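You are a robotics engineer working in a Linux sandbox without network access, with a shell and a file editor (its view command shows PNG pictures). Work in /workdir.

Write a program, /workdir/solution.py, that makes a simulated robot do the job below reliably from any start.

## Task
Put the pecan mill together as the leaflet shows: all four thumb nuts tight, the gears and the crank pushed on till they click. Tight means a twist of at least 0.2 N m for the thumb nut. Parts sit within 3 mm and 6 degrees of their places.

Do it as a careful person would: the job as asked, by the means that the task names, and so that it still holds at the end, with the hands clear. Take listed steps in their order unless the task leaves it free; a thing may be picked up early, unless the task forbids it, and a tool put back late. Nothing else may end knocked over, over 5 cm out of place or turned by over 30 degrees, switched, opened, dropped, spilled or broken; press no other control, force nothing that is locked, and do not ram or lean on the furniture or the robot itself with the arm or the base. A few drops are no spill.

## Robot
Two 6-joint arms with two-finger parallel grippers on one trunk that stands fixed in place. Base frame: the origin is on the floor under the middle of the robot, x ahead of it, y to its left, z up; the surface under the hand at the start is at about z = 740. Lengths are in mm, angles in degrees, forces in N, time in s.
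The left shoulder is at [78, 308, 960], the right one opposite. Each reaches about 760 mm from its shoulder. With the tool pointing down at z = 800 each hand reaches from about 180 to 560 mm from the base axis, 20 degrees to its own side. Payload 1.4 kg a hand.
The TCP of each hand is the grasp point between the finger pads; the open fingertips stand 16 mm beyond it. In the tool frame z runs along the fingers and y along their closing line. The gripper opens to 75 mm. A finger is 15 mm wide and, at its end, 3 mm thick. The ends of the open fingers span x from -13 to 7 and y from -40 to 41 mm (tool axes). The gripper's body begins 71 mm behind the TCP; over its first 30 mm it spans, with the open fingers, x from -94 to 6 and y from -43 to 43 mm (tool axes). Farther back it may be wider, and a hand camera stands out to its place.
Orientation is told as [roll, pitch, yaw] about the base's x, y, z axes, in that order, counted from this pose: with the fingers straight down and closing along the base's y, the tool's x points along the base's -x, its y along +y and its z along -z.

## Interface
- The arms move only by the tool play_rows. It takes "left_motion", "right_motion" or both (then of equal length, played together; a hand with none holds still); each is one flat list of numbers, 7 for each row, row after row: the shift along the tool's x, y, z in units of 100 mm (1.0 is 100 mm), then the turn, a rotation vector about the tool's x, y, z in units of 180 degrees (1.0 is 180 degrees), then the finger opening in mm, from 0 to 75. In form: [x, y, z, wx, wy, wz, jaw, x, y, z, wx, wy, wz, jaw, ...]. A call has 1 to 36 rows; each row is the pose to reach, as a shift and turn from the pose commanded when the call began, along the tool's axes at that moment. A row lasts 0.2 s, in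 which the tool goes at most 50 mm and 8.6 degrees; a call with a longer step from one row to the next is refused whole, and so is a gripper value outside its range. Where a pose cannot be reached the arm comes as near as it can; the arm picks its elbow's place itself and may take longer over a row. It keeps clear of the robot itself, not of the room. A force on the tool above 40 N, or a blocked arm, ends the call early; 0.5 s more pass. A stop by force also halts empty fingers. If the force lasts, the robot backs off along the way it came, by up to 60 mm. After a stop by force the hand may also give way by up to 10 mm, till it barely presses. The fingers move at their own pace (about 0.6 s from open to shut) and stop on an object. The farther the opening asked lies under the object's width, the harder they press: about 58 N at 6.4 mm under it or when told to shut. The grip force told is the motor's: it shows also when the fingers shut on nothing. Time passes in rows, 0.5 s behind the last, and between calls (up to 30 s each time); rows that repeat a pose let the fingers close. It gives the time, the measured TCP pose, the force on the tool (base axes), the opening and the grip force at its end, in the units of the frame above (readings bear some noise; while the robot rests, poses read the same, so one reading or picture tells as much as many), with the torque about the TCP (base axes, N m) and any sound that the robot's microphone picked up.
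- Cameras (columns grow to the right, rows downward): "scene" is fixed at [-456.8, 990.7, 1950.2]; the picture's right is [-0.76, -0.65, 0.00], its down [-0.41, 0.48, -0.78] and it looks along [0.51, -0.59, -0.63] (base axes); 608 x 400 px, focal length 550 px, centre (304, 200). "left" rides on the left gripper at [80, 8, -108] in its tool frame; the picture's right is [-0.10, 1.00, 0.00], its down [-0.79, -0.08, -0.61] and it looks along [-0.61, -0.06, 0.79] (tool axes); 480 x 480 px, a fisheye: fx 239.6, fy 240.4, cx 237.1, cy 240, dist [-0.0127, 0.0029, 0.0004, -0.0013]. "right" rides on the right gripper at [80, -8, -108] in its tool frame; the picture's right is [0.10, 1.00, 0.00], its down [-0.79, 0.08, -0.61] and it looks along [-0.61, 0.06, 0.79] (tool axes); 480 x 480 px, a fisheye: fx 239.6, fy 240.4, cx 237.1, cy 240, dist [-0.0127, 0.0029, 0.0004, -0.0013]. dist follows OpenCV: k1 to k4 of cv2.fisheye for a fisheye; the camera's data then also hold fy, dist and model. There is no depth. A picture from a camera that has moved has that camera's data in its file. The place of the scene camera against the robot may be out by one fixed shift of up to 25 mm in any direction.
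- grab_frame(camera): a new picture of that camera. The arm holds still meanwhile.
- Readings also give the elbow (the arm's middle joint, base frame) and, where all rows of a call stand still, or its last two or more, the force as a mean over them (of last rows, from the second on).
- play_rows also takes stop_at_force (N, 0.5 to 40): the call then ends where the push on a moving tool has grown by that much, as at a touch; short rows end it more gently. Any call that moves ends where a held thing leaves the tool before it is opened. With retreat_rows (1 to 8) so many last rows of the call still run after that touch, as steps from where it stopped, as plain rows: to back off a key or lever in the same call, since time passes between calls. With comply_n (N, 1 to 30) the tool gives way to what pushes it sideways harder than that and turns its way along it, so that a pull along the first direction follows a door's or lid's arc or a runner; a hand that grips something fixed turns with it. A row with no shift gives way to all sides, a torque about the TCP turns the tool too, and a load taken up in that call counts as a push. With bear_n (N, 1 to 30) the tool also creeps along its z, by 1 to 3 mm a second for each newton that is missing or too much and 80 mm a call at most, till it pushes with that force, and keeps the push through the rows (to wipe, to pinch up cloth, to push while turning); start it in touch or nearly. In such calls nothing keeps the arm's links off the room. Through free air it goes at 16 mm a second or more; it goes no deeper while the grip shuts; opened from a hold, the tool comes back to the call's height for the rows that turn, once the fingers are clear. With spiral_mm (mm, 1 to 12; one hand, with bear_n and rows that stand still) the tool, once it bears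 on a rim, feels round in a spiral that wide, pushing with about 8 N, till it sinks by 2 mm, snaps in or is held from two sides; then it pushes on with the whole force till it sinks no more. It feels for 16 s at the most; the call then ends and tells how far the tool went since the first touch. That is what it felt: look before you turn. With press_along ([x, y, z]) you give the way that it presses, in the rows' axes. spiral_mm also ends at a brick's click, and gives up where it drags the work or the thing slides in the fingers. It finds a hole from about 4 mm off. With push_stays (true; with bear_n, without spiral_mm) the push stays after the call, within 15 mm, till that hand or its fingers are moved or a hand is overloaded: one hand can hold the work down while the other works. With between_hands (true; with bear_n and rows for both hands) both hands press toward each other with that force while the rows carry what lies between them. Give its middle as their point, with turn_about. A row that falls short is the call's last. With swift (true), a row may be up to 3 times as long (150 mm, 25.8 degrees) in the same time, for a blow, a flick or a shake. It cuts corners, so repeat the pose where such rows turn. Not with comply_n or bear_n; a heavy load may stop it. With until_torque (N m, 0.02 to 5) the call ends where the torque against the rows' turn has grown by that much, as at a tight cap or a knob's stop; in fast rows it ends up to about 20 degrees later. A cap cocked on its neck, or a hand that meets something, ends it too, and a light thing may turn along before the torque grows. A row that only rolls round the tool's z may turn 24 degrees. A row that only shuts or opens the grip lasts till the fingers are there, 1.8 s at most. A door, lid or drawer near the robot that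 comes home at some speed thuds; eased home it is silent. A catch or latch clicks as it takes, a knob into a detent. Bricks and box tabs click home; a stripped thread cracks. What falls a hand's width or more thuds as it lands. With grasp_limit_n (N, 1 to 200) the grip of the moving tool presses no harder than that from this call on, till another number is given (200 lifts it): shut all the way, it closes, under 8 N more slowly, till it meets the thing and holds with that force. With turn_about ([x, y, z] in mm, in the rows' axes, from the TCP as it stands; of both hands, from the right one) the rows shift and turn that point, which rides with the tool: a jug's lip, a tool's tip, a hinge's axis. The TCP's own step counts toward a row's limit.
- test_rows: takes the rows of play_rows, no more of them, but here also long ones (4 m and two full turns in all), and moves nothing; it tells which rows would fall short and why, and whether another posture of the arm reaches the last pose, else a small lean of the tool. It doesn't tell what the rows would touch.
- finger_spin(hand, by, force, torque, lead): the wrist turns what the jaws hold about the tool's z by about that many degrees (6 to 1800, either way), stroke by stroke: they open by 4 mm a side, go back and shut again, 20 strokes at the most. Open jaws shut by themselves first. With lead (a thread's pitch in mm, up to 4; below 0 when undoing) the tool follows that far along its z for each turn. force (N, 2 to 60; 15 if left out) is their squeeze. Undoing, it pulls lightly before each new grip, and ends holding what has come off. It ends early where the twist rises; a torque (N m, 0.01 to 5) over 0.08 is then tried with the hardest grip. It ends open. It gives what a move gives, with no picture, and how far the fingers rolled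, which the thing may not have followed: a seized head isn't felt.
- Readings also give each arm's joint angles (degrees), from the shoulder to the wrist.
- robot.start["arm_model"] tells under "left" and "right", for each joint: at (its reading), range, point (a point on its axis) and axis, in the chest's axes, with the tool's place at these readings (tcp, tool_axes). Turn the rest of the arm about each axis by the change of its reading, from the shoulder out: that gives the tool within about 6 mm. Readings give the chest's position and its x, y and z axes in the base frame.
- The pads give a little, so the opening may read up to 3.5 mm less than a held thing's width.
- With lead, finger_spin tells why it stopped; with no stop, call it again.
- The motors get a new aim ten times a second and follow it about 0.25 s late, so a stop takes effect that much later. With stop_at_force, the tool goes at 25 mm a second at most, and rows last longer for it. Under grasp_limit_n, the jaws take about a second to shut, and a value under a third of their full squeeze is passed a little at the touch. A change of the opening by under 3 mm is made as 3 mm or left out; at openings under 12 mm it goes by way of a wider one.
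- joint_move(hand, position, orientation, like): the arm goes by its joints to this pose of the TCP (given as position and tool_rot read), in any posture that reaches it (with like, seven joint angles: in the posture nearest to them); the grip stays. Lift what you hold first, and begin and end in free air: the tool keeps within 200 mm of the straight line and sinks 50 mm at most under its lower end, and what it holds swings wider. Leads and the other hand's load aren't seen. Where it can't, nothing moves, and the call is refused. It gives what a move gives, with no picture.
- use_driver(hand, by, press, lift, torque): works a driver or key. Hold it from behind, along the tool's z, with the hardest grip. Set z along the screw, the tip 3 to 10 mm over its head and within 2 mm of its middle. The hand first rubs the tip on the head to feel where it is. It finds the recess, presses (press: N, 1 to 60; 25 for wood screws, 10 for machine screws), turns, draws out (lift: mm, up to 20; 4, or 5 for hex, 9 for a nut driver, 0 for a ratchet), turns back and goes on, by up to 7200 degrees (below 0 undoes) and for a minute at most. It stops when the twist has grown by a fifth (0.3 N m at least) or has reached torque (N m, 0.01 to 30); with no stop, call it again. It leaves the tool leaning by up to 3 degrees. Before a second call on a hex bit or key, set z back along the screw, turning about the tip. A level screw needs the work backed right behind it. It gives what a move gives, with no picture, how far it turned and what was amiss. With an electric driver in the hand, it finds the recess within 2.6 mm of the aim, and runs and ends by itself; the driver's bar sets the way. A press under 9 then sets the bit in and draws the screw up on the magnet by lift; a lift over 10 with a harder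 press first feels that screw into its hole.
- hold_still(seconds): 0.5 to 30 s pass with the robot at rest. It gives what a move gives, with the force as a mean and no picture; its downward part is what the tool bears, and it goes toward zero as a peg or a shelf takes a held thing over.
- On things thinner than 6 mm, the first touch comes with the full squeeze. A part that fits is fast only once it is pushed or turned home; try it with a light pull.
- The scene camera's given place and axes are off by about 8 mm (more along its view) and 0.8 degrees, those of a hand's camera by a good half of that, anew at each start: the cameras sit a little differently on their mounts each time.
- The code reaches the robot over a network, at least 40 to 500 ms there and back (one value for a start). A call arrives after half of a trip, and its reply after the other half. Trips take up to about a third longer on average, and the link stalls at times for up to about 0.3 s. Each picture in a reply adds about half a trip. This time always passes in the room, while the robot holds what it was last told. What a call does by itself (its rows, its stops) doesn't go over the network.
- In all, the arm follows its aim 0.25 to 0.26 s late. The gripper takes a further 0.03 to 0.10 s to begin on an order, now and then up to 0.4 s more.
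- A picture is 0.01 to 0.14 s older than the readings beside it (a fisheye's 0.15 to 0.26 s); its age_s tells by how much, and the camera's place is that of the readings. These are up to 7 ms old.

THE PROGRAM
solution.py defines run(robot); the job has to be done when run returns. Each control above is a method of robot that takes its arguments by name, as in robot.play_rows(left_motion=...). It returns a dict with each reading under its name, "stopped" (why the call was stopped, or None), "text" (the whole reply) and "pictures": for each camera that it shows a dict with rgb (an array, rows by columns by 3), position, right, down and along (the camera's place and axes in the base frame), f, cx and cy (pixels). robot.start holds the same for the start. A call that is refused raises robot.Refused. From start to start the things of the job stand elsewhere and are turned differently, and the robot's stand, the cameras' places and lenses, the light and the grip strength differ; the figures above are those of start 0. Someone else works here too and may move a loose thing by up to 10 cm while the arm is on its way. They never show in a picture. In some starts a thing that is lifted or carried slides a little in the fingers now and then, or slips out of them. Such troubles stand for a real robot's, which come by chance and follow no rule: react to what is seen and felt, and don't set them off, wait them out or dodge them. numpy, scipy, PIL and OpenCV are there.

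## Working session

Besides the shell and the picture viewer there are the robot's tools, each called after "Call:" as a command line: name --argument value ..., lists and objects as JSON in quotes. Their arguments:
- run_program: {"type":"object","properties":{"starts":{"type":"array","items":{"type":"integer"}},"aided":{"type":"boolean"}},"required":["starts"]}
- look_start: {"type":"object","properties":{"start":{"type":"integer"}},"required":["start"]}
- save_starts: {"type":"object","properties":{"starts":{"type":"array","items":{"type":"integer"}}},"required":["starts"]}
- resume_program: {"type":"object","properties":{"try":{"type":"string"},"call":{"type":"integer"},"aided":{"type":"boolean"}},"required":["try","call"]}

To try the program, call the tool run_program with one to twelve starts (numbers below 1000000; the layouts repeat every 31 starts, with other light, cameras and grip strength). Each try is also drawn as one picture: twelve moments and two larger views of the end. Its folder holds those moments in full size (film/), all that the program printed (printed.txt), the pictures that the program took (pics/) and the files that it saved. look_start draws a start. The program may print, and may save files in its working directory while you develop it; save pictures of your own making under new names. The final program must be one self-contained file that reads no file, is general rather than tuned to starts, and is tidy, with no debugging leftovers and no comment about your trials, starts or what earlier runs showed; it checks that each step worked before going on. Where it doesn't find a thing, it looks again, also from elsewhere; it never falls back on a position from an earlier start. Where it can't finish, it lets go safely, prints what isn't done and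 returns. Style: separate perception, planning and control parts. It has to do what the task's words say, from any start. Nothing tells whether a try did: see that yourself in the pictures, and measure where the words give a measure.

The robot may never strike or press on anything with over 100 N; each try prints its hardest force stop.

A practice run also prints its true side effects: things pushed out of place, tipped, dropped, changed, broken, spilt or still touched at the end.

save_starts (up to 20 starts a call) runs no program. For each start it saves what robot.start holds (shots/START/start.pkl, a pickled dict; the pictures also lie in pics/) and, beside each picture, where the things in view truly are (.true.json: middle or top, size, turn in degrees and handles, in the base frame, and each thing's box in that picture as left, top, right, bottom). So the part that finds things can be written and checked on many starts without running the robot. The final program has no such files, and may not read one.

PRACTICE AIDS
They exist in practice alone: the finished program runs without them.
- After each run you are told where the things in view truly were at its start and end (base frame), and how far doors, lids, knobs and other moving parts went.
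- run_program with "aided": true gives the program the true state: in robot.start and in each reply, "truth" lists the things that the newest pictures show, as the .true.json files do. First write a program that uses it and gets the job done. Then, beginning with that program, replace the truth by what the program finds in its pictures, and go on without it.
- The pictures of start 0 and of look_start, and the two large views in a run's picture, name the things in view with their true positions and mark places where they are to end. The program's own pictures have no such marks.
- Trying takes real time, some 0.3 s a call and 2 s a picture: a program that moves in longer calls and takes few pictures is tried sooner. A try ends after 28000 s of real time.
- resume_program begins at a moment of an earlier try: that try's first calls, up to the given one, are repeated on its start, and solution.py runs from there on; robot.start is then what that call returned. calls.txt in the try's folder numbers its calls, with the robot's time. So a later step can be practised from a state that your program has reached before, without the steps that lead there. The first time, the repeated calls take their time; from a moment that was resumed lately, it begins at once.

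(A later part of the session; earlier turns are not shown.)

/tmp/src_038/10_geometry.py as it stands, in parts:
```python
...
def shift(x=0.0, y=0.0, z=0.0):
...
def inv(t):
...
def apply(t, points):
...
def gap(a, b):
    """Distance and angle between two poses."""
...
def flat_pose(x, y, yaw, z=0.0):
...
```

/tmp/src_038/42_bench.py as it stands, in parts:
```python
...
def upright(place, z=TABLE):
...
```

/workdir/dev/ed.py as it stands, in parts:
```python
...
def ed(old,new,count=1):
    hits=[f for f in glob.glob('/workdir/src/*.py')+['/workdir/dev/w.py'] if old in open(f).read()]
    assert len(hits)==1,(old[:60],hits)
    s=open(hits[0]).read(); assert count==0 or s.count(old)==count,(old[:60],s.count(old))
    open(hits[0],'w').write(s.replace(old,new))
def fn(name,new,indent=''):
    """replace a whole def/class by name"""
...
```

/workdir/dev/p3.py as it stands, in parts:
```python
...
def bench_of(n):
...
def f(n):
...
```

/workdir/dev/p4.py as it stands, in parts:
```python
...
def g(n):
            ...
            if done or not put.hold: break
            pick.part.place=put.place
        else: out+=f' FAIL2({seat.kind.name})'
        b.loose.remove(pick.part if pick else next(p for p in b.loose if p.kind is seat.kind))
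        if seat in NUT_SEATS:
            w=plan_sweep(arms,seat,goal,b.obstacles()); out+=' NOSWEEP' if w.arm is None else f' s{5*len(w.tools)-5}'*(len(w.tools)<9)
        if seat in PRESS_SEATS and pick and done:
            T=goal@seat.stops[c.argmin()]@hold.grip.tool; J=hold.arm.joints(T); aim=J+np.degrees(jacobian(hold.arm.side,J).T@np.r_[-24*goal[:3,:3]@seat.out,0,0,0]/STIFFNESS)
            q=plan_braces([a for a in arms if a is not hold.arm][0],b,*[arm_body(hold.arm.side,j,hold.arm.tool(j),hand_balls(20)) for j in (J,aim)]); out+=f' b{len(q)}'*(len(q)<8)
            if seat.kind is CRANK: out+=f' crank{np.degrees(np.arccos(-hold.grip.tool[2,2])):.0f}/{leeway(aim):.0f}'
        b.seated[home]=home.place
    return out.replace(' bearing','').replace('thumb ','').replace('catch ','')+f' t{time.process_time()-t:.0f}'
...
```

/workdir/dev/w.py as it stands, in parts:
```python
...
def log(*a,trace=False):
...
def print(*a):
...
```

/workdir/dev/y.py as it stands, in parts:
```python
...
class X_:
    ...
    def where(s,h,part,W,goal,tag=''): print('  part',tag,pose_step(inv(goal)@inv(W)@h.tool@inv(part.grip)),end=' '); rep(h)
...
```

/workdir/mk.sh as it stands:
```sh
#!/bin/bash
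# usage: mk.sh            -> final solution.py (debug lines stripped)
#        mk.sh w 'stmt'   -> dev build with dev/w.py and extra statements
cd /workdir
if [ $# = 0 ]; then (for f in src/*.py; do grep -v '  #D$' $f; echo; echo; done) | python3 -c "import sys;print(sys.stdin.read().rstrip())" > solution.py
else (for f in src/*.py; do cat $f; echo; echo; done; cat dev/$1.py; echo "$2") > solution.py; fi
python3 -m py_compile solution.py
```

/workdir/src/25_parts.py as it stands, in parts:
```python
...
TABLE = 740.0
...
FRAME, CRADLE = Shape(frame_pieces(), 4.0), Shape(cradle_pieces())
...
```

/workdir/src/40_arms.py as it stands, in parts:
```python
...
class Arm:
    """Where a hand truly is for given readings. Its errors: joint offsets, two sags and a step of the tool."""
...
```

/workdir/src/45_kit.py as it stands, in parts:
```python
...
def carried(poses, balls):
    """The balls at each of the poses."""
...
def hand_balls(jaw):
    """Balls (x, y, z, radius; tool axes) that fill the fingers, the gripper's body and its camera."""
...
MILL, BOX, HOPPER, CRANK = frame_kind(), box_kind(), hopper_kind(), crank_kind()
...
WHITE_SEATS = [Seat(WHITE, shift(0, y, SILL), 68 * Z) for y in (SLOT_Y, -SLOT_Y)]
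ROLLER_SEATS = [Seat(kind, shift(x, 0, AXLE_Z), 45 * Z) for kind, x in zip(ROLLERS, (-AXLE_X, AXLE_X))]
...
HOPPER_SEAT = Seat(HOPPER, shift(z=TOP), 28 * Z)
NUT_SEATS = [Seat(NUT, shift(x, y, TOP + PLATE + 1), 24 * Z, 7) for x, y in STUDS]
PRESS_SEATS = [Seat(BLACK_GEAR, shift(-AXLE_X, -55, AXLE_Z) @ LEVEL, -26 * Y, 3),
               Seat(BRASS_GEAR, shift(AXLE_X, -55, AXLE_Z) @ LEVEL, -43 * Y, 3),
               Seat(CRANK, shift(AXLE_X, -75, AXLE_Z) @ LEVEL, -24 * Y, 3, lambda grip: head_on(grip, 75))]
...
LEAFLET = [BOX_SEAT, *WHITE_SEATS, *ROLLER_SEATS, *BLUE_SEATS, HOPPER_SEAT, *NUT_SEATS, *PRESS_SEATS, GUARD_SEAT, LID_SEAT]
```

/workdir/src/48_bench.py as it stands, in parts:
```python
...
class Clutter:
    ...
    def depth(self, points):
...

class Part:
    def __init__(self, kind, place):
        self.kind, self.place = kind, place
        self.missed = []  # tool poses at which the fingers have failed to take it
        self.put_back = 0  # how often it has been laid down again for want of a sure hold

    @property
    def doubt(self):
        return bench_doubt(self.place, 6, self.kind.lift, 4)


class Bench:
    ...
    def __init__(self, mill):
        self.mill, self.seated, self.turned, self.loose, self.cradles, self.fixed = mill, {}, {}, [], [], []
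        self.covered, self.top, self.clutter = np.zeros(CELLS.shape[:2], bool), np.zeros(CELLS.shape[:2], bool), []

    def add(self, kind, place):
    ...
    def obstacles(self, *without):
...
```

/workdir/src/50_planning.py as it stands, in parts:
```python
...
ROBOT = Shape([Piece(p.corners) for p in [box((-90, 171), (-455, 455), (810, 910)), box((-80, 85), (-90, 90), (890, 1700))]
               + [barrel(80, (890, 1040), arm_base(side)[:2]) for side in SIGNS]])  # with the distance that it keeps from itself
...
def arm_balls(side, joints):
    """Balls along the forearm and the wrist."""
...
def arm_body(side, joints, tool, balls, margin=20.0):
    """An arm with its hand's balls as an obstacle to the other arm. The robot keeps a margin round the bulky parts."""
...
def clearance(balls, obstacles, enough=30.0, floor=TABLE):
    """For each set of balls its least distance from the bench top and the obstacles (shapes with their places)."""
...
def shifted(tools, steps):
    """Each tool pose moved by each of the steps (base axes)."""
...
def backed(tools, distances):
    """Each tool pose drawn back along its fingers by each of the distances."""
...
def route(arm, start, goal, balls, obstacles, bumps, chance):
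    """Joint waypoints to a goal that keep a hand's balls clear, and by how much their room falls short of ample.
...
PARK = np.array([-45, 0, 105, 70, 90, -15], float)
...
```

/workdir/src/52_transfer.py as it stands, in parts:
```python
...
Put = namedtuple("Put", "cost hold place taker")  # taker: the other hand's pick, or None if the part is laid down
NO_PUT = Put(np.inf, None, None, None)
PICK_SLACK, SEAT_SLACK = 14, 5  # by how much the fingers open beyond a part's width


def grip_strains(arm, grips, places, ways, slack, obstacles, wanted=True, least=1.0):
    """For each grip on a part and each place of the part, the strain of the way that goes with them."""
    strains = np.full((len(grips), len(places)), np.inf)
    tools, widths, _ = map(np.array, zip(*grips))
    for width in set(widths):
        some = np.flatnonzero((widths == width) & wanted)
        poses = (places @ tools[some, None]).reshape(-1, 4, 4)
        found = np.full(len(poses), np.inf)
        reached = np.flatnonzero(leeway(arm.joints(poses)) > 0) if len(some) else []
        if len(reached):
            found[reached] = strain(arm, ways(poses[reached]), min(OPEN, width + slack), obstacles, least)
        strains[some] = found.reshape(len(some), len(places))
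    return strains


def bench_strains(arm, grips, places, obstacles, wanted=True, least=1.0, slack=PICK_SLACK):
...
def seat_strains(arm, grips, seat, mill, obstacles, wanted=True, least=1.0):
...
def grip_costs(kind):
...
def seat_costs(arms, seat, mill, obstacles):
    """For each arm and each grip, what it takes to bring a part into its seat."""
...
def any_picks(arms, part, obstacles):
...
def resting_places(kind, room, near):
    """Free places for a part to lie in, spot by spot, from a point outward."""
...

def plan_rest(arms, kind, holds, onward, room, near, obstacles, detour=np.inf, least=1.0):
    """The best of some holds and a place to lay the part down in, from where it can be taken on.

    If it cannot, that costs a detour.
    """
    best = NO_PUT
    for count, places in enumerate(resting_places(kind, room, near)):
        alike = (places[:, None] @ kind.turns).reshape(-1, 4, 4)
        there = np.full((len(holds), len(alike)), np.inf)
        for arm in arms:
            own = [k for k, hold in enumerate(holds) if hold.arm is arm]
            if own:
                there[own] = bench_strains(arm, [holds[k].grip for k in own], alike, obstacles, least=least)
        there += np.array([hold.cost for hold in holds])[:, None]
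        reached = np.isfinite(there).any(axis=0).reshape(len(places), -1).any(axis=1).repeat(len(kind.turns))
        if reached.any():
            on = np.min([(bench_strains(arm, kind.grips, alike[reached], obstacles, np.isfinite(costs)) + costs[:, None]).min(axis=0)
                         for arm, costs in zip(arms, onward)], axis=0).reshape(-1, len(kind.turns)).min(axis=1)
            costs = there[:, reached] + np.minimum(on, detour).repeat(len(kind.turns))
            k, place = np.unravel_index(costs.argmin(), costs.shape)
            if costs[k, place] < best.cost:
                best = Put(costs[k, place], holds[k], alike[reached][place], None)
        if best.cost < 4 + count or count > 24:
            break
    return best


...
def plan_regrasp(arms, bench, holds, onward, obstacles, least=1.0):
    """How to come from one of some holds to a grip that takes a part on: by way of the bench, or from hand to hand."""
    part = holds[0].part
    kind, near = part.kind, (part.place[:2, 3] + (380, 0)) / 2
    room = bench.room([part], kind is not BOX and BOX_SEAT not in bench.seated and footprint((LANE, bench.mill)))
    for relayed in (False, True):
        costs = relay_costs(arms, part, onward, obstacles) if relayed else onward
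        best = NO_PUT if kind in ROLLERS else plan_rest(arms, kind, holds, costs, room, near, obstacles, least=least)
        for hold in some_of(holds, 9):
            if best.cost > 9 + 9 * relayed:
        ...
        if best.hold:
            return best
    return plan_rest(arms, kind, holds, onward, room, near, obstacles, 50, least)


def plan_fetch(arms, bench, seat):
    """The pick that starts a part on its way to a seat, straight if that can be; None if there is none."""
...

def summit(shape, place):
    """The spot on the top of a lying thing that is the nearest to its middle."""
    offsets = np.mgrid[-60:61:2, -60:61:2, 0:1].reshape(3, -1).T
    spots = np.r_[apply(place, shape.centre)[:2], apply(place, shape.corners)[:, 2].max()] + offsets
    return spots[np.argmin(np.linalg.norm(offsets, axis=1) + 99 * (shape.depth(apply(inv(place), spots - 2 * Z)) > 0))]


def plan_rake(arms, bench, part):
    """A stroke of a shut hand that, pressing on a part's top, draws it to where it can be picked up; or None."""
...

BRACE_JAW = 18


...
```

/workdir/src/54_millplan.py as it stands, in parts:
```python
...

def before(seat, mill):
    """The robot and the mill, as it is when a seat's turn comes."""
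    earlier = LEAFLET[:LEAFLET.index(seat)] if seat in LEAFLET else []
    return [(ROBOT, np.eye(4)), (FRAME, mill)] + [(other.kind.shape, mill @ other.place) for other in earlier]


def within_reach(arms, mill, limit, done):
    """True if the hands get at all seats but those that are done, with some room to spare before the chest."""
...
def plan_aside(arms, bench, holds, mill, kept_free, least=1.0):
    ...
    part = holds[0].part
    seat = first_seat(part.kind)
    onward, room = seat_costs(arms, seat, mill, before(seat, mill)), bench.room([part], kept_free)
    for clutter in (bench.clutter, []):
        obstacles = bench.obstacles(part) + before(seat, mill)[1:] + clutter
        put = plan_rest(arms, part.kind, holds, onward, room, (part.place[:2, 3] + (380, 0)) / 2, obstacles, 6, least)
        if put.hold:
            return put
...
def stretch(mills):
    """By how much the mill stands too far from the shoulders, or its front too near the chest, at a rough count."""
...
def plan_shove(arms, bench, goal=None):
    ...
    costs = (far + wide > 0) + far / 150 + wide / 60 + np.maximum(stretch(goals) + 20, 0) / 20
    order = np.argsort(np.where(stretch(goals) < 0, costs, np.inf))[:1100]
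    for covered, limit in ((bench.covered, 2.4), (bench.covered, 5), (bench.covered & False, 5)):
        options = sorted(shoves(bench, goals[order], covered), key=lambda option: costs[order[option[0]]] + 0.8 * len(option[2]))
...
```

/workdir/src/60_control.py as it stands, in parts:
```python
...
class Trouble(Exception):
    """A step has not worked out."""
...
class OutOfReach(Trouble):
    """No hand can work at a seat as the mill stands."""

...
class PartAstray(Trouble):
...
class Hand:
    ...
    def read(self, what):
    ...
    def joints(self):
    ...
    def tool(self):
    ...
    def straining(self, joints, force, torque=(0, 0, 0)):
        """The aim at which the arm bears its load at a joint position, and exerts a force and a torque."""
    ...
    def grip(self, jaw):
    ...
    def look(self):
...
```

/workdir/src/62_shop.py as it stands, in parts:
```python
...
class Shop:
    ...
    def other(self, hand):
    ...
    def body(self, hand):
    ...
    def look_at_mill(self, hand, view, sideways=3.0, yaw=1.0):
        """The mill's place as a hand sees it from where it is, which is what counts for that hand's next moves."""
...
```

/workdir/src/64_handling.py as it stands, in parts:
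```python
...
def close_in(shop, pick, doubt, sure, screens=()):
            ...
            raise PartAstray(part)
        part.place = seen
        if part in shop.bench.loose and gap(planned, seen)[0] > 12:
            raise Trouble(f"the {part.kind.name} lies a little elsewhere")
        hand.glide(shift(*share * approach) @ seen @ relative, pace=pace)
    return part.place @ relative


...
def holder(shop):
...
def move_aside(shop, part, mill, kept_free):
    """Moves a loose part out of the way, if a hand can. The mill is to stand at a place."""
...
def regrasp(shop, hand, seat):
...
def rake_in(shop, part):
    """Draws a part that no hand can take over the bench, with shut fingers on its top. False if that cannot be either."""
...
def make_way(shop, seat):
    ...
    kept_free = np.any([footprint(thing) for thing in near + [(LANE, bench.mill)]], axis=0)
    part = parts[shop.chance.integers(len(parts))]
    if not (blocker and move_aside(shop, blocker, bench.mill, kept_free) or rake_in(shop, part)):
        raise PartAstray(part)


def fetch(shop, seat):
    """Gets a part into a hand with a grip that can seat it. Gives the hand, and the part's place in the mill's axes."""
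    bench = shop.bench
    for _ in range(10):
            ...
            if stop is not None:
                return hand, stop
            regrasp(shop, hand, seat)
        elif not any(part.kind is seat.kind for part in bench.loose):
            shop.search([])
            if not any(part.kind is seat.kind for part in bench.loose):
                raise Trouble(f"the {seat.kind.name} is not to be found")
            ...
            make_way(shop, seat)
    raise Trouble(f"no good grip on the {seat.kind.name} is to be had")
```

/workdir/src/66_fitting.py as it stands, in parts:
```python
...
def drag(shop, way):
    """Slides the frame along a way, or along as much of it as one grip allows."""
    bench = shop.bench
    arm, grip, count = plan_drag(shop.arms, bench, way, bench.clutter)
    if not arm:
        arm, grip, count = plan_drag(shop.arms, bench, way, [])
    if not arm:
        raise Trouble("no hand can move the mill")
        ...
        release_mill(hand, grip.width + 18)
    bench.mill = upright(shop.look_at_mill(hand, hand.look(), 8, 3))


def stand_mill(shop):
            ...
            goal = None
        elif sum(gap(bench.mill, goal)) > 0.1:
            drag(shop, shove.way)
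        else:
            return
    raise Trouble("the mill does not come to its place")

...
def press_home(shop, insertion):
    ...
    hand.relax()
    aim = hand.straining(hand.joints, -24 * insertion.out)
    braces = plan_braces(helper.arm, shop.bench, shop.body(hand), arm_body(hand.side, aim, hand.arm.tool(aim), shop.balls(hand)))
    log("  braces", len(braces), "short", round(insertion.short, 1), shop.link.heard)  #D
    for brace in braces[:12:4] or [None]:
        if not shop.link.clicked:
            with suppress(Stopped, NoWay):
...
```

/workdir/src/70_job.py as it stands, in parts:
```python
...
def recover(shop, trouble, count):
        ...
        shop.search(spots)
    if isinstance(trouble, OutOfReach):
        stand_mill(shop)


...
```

```bash
cd /workdir; cat > /tmp/e5.py <<'EOF'
exec(open('/workdir/dev/ed.py').read())
fn('plan_rest','''
def plan_rest(arms, kind, holds, onward, room, near, obstacles, least=1.0):
    """The best of some holds and a place to lay the part down in, from where there are many ways to take it on."""
    best = NO_PUT
    for count, places in enumerate(resting_places(kind, room, near)):
        alike = (places[:, None] @ kind.turns).reshape(-1, 4, 4)
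        there = np.full((len(holds), len(alike)), np.inf)
        for arm in arms:
            own = [k for k, hold in enumerate(holds) if hold.arm is arm]
            if own:
                there[own] = bench_strains(arm, [holds[k].grip for k in own], alike, obstacles, least=least)
        there += np.array([hold.cost for hold in holds])[:, None]
        reached = np.isfinite(there).any(axis=0).reshape(len(places), -1).any(axis=1).repeat(len(kind.turns))
        if reached.any():
            on = np.vstack([bench_strains(arm, kind.grips, alike[reached], obstacles, np.isfinite(costs)) + costs[:, None]
                            for arm, costs in zip(arms, onward)]).reshape(len(arms) * len(kind.grips), -1, len(kind.turns))
            costs = there[:, reached] - 0.5 * np.logaddexp.reduce(-2 * on, axis=(0, 2)).repeat(len(kind.turns))
            k, place = np.unravel_index(costs.argmin(), costs.shape)
            if costs[k, place] < best.cost:
                best = Put(costs[k, place], holds[k], alike[reached][place], None)
        if best.cost < 3 + count or count > 24:
            break
    return best
''')
ed("    return plan_rest(arms, kind, holds, onward, room, near, obstacles, 50, least)","    return plan_rest(arms, kind, holds, np.minimum(onward, 20 + grip_costs(kind)), room, near, obstacles, least)")
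ed("room, near, obstacles, least=least)","room, near, obstacles, least)")
ed('''    onward, room = seat_costs(arms, seat, mill, before(seat, mill)), bench.room([part], kept_free)
''','''    onward = np.minimum(seat_costs(arms, seat, mill, before(seat, mill)), np.where(part.kind.handy, 6, np.inf))
    room = bench.room([part], kept_free)
''')
ed("(part.place[:2, 3] + (380, 0)) / 2, obstacles, 6, least)","(part.place[:2, 3] + (380, 0)) / 2, obstacles, least)")
fn('summit','''
def summit(shape, place):
    """A spot on the top of a lying thing: near its middle, and rather toward the middle of the bench."""
    offsets = np.mgrid[-60:61:2, -60:61:2, 0:1].reshape(3, -1).T
    spots = np.r_[apply(place, shape.centre)[:2], apply(place, shape.corners)[:, 2].max()] + offsets
    ratings = np.linalg.norm(offsets, axis=1) + 0.8 * np.linalg.norm(spots[:, :2] - (420, 0), axis=1)
    return spots[np.argmin(ratings + 99 * (shape.depth(apply(inv(place), spots - 4 * Z)) > 0))]
''')
ed('''class Part:
    def __init__(self, kind, place):
        self.kind, self.place = kind, place
''','''def grounded(kind, place):
    """A measured place of a part, raised if it has the part sunk in the bench."""
    return shift(z=max(0.0, TABLE - apply(place, kind.shape.corners)[:, 2].min())) @ place


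class Part:
    def __init__(self, kind, place):
        self.kind, self.place = kind, grounded(kind, place)
''')
ed("        part.place = seen\n","        part.place = grounded(part.kind, seen)\n")
ed("    return part.place @ relative\n","    return seen @ relative\n")
ed('''    bench = shop.bench
    for _ in range(10):
        hand = holder(shop)
''','''    bench, regrasps = shop.bench, 0
    for _ in range(12):
        hand = holder(shop)
''')
ed('''                return hand, stop
            regrasp(shop, hand, seat)
''','''                return hand, stop
            if (regrasps := regrasps + 1) > 3:
                break
            regrasp(shop, hand, seat)
''')
ed('''    raise Trouble(f"no good grip on the''','''    raise OutOfReach(f"no good grip on the''')
ed('''    """No hand can work at a seat as the mill stands."""''','''    """The hands cannot work at a seat as the mill stands."""''')
ed('''        self.mill, self.seated, self.turned, self.loose, self.cradles, self.fixed = mill, {}, {}, [], [], []
''','''        self.mill, self.seated, self.turned, self.loose, self.cradles = mill, {}, {}, [], []
        self.fixed, self.shunned = [], []  # parts that cannot be moved aside, and places of the mill that have not served
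''')
ed('''    order = np.argsort(np.where(stretch(goals) < 0, costs, np.inf))[:1100]
''','''    costs += sum(5 * (np.add(*gap(place, goals) * np.array([[1], [2]])) < 60) for place in bench.shunned)
    order = np.argsort(np.where(stretch(goals) < 0, costs, np.inf))[:1100]
''')
ed('''    if isinstance(trouble, OutOfReach):
''','''    if isinstance(trouble, OutOfReach):
        bench.shunned.append(bench.mill)
''')
ed('''    part = parts[shop.chance.integers(len(parts))]
    if not (blocker and move_aside(shop, blocker, bench.mill, kept_free) or rake_in(shop, part)):
        raise PartAstray(part)
''','''    part = parts[shop.chance.integers(len(parts))]
    if blocker and move_aside(shop, blocker, bench.mill, kept_free):
        return
    if any_picks(shop.arms, part, bench.obstacles(part)):
        raise OutOfReach(f"no hand can bring the {seat.kind.name} to its place")
    if not rake_in(shop, part):
        raise PartAstray(part)
''')
EOF
python3 /tmp/e5.py; cat > dev/b1.py <<'E'
exec(open('/workdir/dev/p3.py').read().split('def f(n)')[0])
arms,b=bench_of(68); b.loose=[]; b.cradles=[]
for s in LEAFLET[:12]: b.seated[s]=s.place
for m in ((480,150,-90),(480,100,-90),(480,-100,-90),(480,-50,-105),(420,-175,-180),(380,100,-30),(440,0,-60)):
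  b.mill=flat_pose(*m,TABLE); print(m)
  for seat in PRESS_SEATS[1:]:
    for a,o in (arms,arms[::-1]):
        S=seat_strains(a,seat.kind.grips,seat,b.mill,b.obstacles(),seat.serving)+grip_costs(seat.kind)[:,None]; out=[]
        places=b.mill@HOPPER_SEAT.place@HOPPER.turns; st=bench_strains(o,HOPPER.grips,places,b.obstacles(HOPPER_SEAT))
        tools=(places@np.array([g.tool for g in HOPPER.grips])[:,None])[np.isfinite(st)]
        balls=np.concatenate([carried(tools,hand_balls(18)),arm_balls(o.side,o.joints(tools))],axis=1)
        idx=np.argsort(S.ravel())[:np.isfinite(S).sum()]
        for i in idx[::len(idx)//7+1]:
            k,t=np.unravel_index(i,S.shape); T=b.mill@seat.stops[t]@seat.kind.grips[k].tool
            out.append((round(float(S[k,t]),1),round(clearance(balls,[arm_body(a.side,a.joints(T),T,hand_balls(20))],100,-np.inf).max()) if len(tools) else None))
        print('  ',seat.kind.name[:5],a.side,len(idx),len(tools),*out)
E
time python3 dev/b1.py
```

```text
(480, 150, -90)
   brass 1 7 4 (1.5, -11) (1.6, 5) (1.9, 12) (3.4, 25)
   brass -1 1 19 (1.8, 54)
   crank 1 220 4 (1.5, 3) (1.9, 10) (2.1, 6) (2.3, -16) (2.4, 12) (2.5, 28) (3.0, -7)
   crank -1 209 19 (1.7, 84) (2.1, 7) (2.4, 100) (2.6, 77) (3.0, 100) (3.7, 82) (4.5, 69)
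(480, 100, -90)
   brass 1 13 6 (1.5, -6) (1.5, -6) (1.6, 15) (1.6, 15) (1.8, 15) (2.0, 16) (2.5, 22)
   brass -1 3 16 (1.6, 54) (1.6, 9) (2.8, 26)
   crank 1 288 6 (1.5, 6) (1.9, 27) (2.1, 29) (2.2, 25) (2.4, -21) (2.7, -10) (3.4, 44)
   crank -1 229 16 (1.7, 54) (2.0, 5) (2.3, 6) (2.4, 83) (2.7, 100) (3.0, 49) (3.9, 86)
(480, -100, -90)
   brass 1 3 15 (1.6, 23) (1.8, 2) (2.3, 18)
   brass -1 8 6 (1.5, 1) (1.6, 5) (1.9, 21) (2.1, 22)
   crank 1 139 15 (1.7, 21) (1.9, -2) (2.2, 53) (2.4, 22) (2.4, -2) (2.7, -35) (3.5, 63)
   crank -1 242 6 (1.5, 12) (1.9, -20) (2.1, 14) (2.2, 1) (2.4, -19) (2.6, 10) (3.1, 73)
(480, -50, -105)
   brass 1 9 14 (1.4, 100) (1.5, 84) (1.5, 97) (1.8, 100) (2.3, 82)
   brass -1 14 11 (1.5, 14) (1.6, 35) (1.7, 23) (1.9, 21) (2.0, 27)
   crank 1 272 14 (1.4, 96) (1.8, 100) (2.0, 100) (2.2, 93) (2.4, 59) (2.6, 100) (3.3, 6)
   crank -1 417 11 (1.5, 27) (2.0, 28) (2.2, -3) (2.5, -4) (3.0, 23) (3.5, -24) (3.9, -25)
(420, -175, -180)
   brass 1 87 20 (1.3, 100) (1.5, 100) (1.6, 100) (1.9, 100) (2.2, 100) (2.6, 100) (3.5, 100)
   brass -1 0 4
   crank 1 767 20 (1.3, 100) (1.7, 100) (1.9, 100) (2.1, 100) (2.4, 100) (2.8, 100) (3.3, 100)
   crank -1 83 4 (2.3, -33) (2.6, -49) (2.7, 5) (2.8, -15) (2.9, -58) (3.1, -49) (3.4, -58)
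(380, 100, -30)
   brass 1 0 14
   brass -1 20 21 (1.5, 100) (1.5, 100) (1.6, 90) (1.6, 91) (1.7, 90) (1.8, 100) (1.9, 100)
   crank 1 57 14 (2.6, -11) (2.6, -26) (3.1, -13) (3.2, -26) (3.8, -12) (4.6, -38) (4.9, 16)
   crank -1 364 21 (1.5, 100) (1.7, 83) (2.0, 100) (2.1, 100) (2.2, 100) (2.4, 65) (2.8, 46)
(440, 0, -60)
   brass 1 1 19 (3.1, -1)
   brass -1 3 16 (1.7, 88) (1.7, 89) (2.5, 100)
   crank 1 94 19 (2.1, 10) (2.5, -11) (2.9, -4) (3.0, -25) (3.0, -11) (3.3, -40) (3.6, -5)
   crank -1 242 16 (1.7, 100) (1.9, 61) (2.2, 83) (2.4, 100) (2.5, 88) (2.8, 45) (3.4, 100)
real	0m8.961s
user	0m15.418s
sys	0m0.272s
```

```bash
cd /workdir; cat > /tmp/e6.py <<'EOF'
exec(open('/workdir/dev/ed.py').read())
fn('plan_braces','')
ed('''BRACE_JAW = 18
''','')
ed('''PICK_SLACK, SEAT_SLACK = 14, 5  # by how much the fingers open beyond a part's width
''','''PICK_SLACK, SEAT_SLACK = 14, 5  # by how much the fingers open beyond a part's width
BRACE_JAW = 18
''')
fn('seat_strains','''
def braces(arm, mill, other, poses):
    """The poses at which a hand can hold the seated hopper, their strains, and their room from the other arm at some poses."""
    places = mill @ HOPPER_SEAT.place @ HOPPER.turns
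    strains = bench_strains(arm, HOPPER.grips, places, before(HOPPER_SEAT, mill))
    tools = (places @ np.array([grip.tool for grip in HOPPER.grips])[:, None])[np.isfinite(strains)]
    a, b = [np.concatenate([carried(at, hand_balls(BRACE_JAW)[-26::2]), arm_balls(one.side, one.joints(at))], axis=1)
            for one, at in ((arm, tools), (other, poses))]
    room = cdist(a.reshape(-1, 4)[:, :3], b.reshape(-1, 4)[:, :3]) - a.reshape(-1, 4)[:, 3:] - b.reshape(-1, 4)[:, 3]
    return tools, strains[np.isfinite(strains)], room.reshape(a.shape[:2] + b.shape[:2]).min(axis=(1, 3))


def plan_braces(arm, mill, other, pose_, aim):
    """Poses, in the mill's axes, at which a hand can steady the mill; first those far from the other arm and its aim."""
    tools, strains, room = braces(arm, mill, other, np.array([pose_, aim]))
    return [inv(mill) @ tools[k] for k in np.argsort(strains - np.minimum(room, 120).sum(axis=1) / 50) if room[k, 0] > 15]


def seat_strains(arm, grips, seat, mill, obstacles, wanted=True, least=1.0):
    steps = np.vstack([np.outer((0, 0.15, 0.3, 0.65), seat.lead * seat.out), seat.hover]) @ mill[:3, :3].T

    def ways(tools):
        return np.concatenate([shifted(tools, steps), backed(tools, (20, 50))], axis=1)

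    strains = grip_strains(arm, grips, mill @ seat.stops, ways, SEAT_SLACK, obstacles, wanted, least)
    if seat in PRESS_SEATS:
        tools = (mill @ seat.stops @ np.array([grip.tool for grip in grips])[:, None])[np.isfinite(strains)]
        room = braces(Arm(-arm.side, arm.mount), mill, arm, tools)[2].max(axis=0, initial=0)
        strains[np.isfinite(strains)] += np.maximum(75 - room, 0) / 25
    return strains
''')
fn('before','')
ed('''def grip_strains(arm''','''def before(seat, mill):
    """The robot and the mill, as it is when a seat's turn comes."""
    earlier = LEAFLET[:LEAFLET.index(seat)] if seat in LEAFLET else []
    return [(ROBOT, np.eye(4)), (FRAME, mill)] + [(other.kind.shape, mill @ other.place) for other in earlier]


def grip_strains(arm''')
ed('''    aim = hand.straining(hand.joints, -24 * insertion.out)
    braces = plan_braces(helper.arm, shop.bench, shop.body(hand), arm_body(hand.side, aim, hand.arm.tool(aim), shop.balls(hand)))
    log("  braces", len(braces), "short", round(insertion.short, 1), shop.link.heard)  #D
    for brace in braces[:12:4] or [None]:
''','''    aim = hand.arm.tool(hand.straining(hand.joints, -20 * insertion.out))
    choices = plan_braces(helper.arm, shop.bench.mill, hand.arm, hand.tool, aim)
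    log("  braces", len(choices), "short", round(insertion.short, 1), shop.link.heard)  #D
    for brace in choices[:9:3] + [None]:
''')
ed("np.minimum(room, 120).sum(axis=1) / 50)","np.fmin(room, 120).sum(axis=1) / 50)")
p='/workdir/dev/p4.py'; s=open(p).read()
a=s.index("            q=plan_braces("); b=s.index("            if seat.kind is CRANK")
s=s[:a]+"""            o=[a for a in arms if a is not hold.arm][0]; R=braces(o,goal,hold.arm,T[None])[2].max(initial=-99); out+=f' b{R:.0f}'*int(R<60)
"""+s[b:]
open(p,'w').write(s)
import re,glob
for f in glob.glob('/workdir/src/*.py'):
    s=open(f).read(); t=re.sub(r'\n{4,}','\n\n\n',s).rstrip('\n')+'\n'
    if t!=s: open(f,'w').write(t)
EOF
python3 /tmp/e6.py; ./mk.sh w && python3 dev/names.py; time python3 dev/p4.py
```

```text
undefined set()
unused {None, 'forget', 'persistent_load', '_', 'truth', '_Shop', 'persistent_id'}
Still running in the background as job /tmp/bash_jobs.1000/96a5c458cc2b (pid 14180).
```

```bash
cd /workdir; cat > dev/r1.py <<'E'
exec(open('/workdir/dev/p3.py').read().split('def f(n)')[0])
rng=np.random.default_rng(0)
for n in (66,77):
    arms,b=bench_of(n); goal=flat_pose(480,100,-90,TABLE) if n==77 else b.mill; b.mill=goal
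    b.loose=[p for p in b.loose if gap(p.place,goal)[0]>150]
    for seat in (WHITE_SEATS[0],ROLLER_SEATS[0],HOPPER_SEAT,NUT_SEATS[2],PRESS_SEATS[0],PRESS_SEATS[2]):
        pk=plan_fetch(arms,b,seat)
        if not pk: continue
        a=pk.arm; o=[x for x in arms if x is not a][0]; ob=b.obstacles(pk.part)+b.clutter+[arm_body(o.side,PARK,o.tool(PARK),hand_balls(75))]
        pre=a.joints(pk.place@pk.grip.tool@shift(z=-55)); legs=[(PARK,pre,hand_balls(40),ob+[(pk.part.kind.shape,pk.part.place)])]
        s=seat_strains(a,[pk.grip],seat,b.mill,ob)[0]
        if s.min()<np.inf:
            legs.append((a.joints(shift(z=40)@pk.place@pk.grip.tool),a.joints(b.mill@shift(*seat.hover)@seat.stops[s.argmin()]@pk.grip.tool),np.vstack([hand_balls(20),carried(inv(pk.grip.tool),seat.kind.balls)]),ob))
        out=f'{n} {seat.kind.name}'
        for s0,g,balls,obs in legs:
            t=time.process_time(); w,l=route(a,s0,g,balls,obs,[],rng); out+=f' | {None if w is None else len(w)} lack {l:.0f} len {np.linalg.norm(np.diff([s0,*w],axis=0),axis=1).sum()/np.linalg.norm(g-s0):.2f} t{time.process_time()-t:.1f}'
        print(out)
E
time python3 dev/r1.py
```

```text
66 white bearing | 2 lack 0 len 1.06 t0.0 | 3 lack 2 len 1.30 t0.4
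66 black roller | 1 lack 2 len 1.00 t0.0
66 hopper | 1 lack 4 len 1.00 t0.0 | 2 lack 1 len 1.36 t0.5
66 thumb nut | 3 lack 0 len 1.54 t0.2 | 3 lack 1 len 1.42 t0.2
66 black gear | 4 lack 5 len 1.20 t0.2 | 4 lack 3 len 1.64 t1.2
66 crank | 1 lack 0 len 1.00 t0.0
77 white bearing | 2 lack 0 len 1.28 t0.0
77 black roller | 2 lack 0 len 1.23 t0.1
77 hopper | 2 lack 0 len 1.06 t0.0 | 2 lack 0 len 1.40 t0.3
77 thumb nut | 2 lack 0 len 1.10 t0.1 | 2 lack 0 len 1.10 t0.3
77 black gear | 2 lack 1 len 1.08 t0.1 | 6 lack 6 len 1.60 t1.9
77 crank | 1 lack 0 len 1.00 t0.0 | 3 lack 5 len 1.65 t0.3
real	0m20.054s
user	0m14.941s
sys	0m0.300s
```

```bash
cat /tmp/bash_jobs.1000/96a5c458cc2b/stdout | sed -E 's/ aside\([a-z ]+ [0-9]+ [0-9.]+\)/ a/g; s/ meet\((black|silver) roller[ 0-9.]*\)/ m/g'; cat /tmp/bash_jobs.1000/96a5c458cc2b/stderr
```

```text
undefined set()
unused {None, 'forget', 'persistent_load', '_', 'truth', '_Shop', 'persistent_id'}
64 -30>(380 100 -30) a strand(crank 0 inf) [6 4/4] strand2(crank 0 inf) re(box) re(white) picks0 on1.3 RAKE(white [164. 321.] 1 4.5 [75.  0.] [-0.81  0.   -0.59]) picks0 on1.5 RAKE(crank [151.  92.] 1 4.3 [38. 65.] [-0.35 -0.61 -0.71]) re(crank 9.2) hard(crank 7.1) b0 crank70/25 t69
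65 -88>(480 -100 -90) a a a [6 8/8] re(white) re(white) m m re(blue) b48 b54 crank40/43 t53
66 176>(380 0 -180) a a [6 10/10] re(box) m m re(brass gear) re(crank) crank50/34 t43
67 160>(400 125 -165) [6 11/11] re(box) re(white) re(crank) crank40/23 t38
68 178>(480 100 -90) a a [18 10/21] [None 0/12] re(box 21.0) re(box) re(white) m m m hard(silver roller 5.3) re(nut) crank40/47 t42
69 179>(420 175 -180) a a a strand(nut 4 5.7) [6 7/7] re(box) m m m m re(nut) re(black gear) re(crank) crank50/27 hard(finger guard 5.5) t43
70 -80>(480 75 -90) a a [18 11/11] re(white) m m m b59 b54 crank30/42 t62
71 1>(480 -100 -90) a a a [18 18/18] hard(box 5.2) re(white) m m re(blue) b35 b54 crank50/35 t30
72 12>(420 200 45) a [6 9/9] re(box) m m m re(crank) crank50/18 t44
73 -77>(480 -50 -105) a a [6 7/7] m m s35 re(crank) crank40/45 t34
74 -163>(480 125 -90) a [6 12/12] re(white) re(white) m m m b58 b54 crank40/43 re(finger guard) t39
75 -92>(480 100 -90) a strand(nut 0 inf) [6 3/3] strand2(nut 2 5.8) re(box) m m m crank50/47 t34
76 1>(420 -75 -45) a a [6 7/7] re(white) re(white) m s25 re(crank) crank40/37 t31
77 -89>(480 75 -90) a a a a [6 6/6] re(white) re(white) m m m hard(nut 5.6) crank40/48 t37
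78 100>(480 100 -90) a [18 8/21] [6 14/14] re(box 20.7) re(box 20.7) re(box 20.7) FAIL2(box) re(white) m m m re(crank) crank40/48 t66
79 -92>(480 125 -90) a [6 5/5] re(box) b57 re(crank) crank40/43 t29
80 -86>(480 100 -90) a [6 5/5] re(white) re(crank) crank40/48 t32
81 -95>(480 -125 -90) a a a a a [18 13/13] re(white) m m re(blue) b34 b44 crank40/47 t39
82 -83>(480 125 -90) a [6 6/6] re(box) m crank50/44 re(finger guard) t29
83 2>(380 125 0) [6 4/4] re(blue) re(nut) re(crank) crank40/44 t30
84 5>(480 125 -90) a [18 13/13] m m m re(blue) hard(blue 9.2) picks0 on1.0 RAKE(nut [ 748. -149.] -1 0.9 [-39. -22.] [ 0.85  0.23 -0.47]) hard(nut 5.8) crank40/44 t45
85 -99>(480 -50 -105) [6 5/5] re(white) re(white) m m s35 re(crank) crank40/36 t30
86 -7>(480 125 -90) a a [18 14/14] re(white) m m m hard(blue 6.0) crank40/44 t41
87 -77>(460 0 -60) [6 5/5] m m m m s30 s35 re(black gear) re(crank) crank40/46 t41
88 178>(460 -175 -60) a aside(hopper 14 inf) a a strand(hopper 14 inf) [18 24/31] [6 8/8] strand2(hopper 0 inf) re(box) re(white) re(white) m m re(blue) picks0 on0.4 FAIL(hopper) s30 re(brass gear) re(crank) crank40/37 t44
89 -92>(420 100 -135) a [6 9/9] re(white) s25 re(crank) crank40/35 t37
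90 -90>(480 -75 -90) a [6 6/6] re(box) re(white) re(blue) hard(blue 5.5) re(crank) crank40/40 t34
91 -94>(480 100 -90) a [6 3/3] m m m hard(crank 6.0) crank70/8 re(finger guard) t34
92 -76>(480 100 -90) a [6 6/6] m m m b59 re(crank) crank40/47 t37
93 -91>(480 -50 -105) a strand(nut 0 inf) [6 6/6] strand2(nut 0 inf) re(white) re(white) m re(blue) s35 picks0 on1.0 RAKE(nut [660.  22.] 1 1.9 [ 0. 45.] [ 0.57 -0.57 -0.59]) crank60/7 t40
94 89>(420 -175 -180) a a a a a a [18 19/24] [6 6/6] re(white) re(white) m m meet(blue) hard(blue 5.1) re(brass gear) hard(crank 6.1) b28 crank60/7 t38

real	10m55.708s
user	20m44.023s
sys	0m4.473s
```

```bash
cd /workdir; cat > /tmp/e7.py <<'EOF'
exec(open('/workdir/dev/ed.py').read())
ed('''    """Slides the frame along a way, or along as much of it as one grip allows."""''','''    """Slides the frame along a way, or along as much of it as one grip allows. False if no grip allows any."""''')
ed('''    if not arm:
        raise Trouble("no hand can move the mill")
''','''    if not arm:
        return False
''')
ed('''    bench.mill = upright(shop.look_at_mill(hand, hand.look(), 8, 3))
''','''    bench.mill = upright(shop.look_at_mill(hand, hand.look(), 8, 3))
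    return True
''')
ed('''        elif sum(gap(bench.mill, goal)) > 0.1:
            drag(shop, shove.way)
        else:
            return
''','''        elif sum(gap(bench.mill, goal)) < 0.1:
            return
        elif not drag(shop, shove.way):
            bench.shunned.append(goal)
            goal = None
''')
EOF
python3 /tmp/e7.py; ./mk.sh w 'DEV.limit=4200; DEV.patience=30' && python3 dev/names.py; rm -rf src_040; cp -r src src_040
```

```text
undefined set()
unused {'truth', None, '_Shop', 'persistent_load', 'forget', '_', 'persistent_id'}
```

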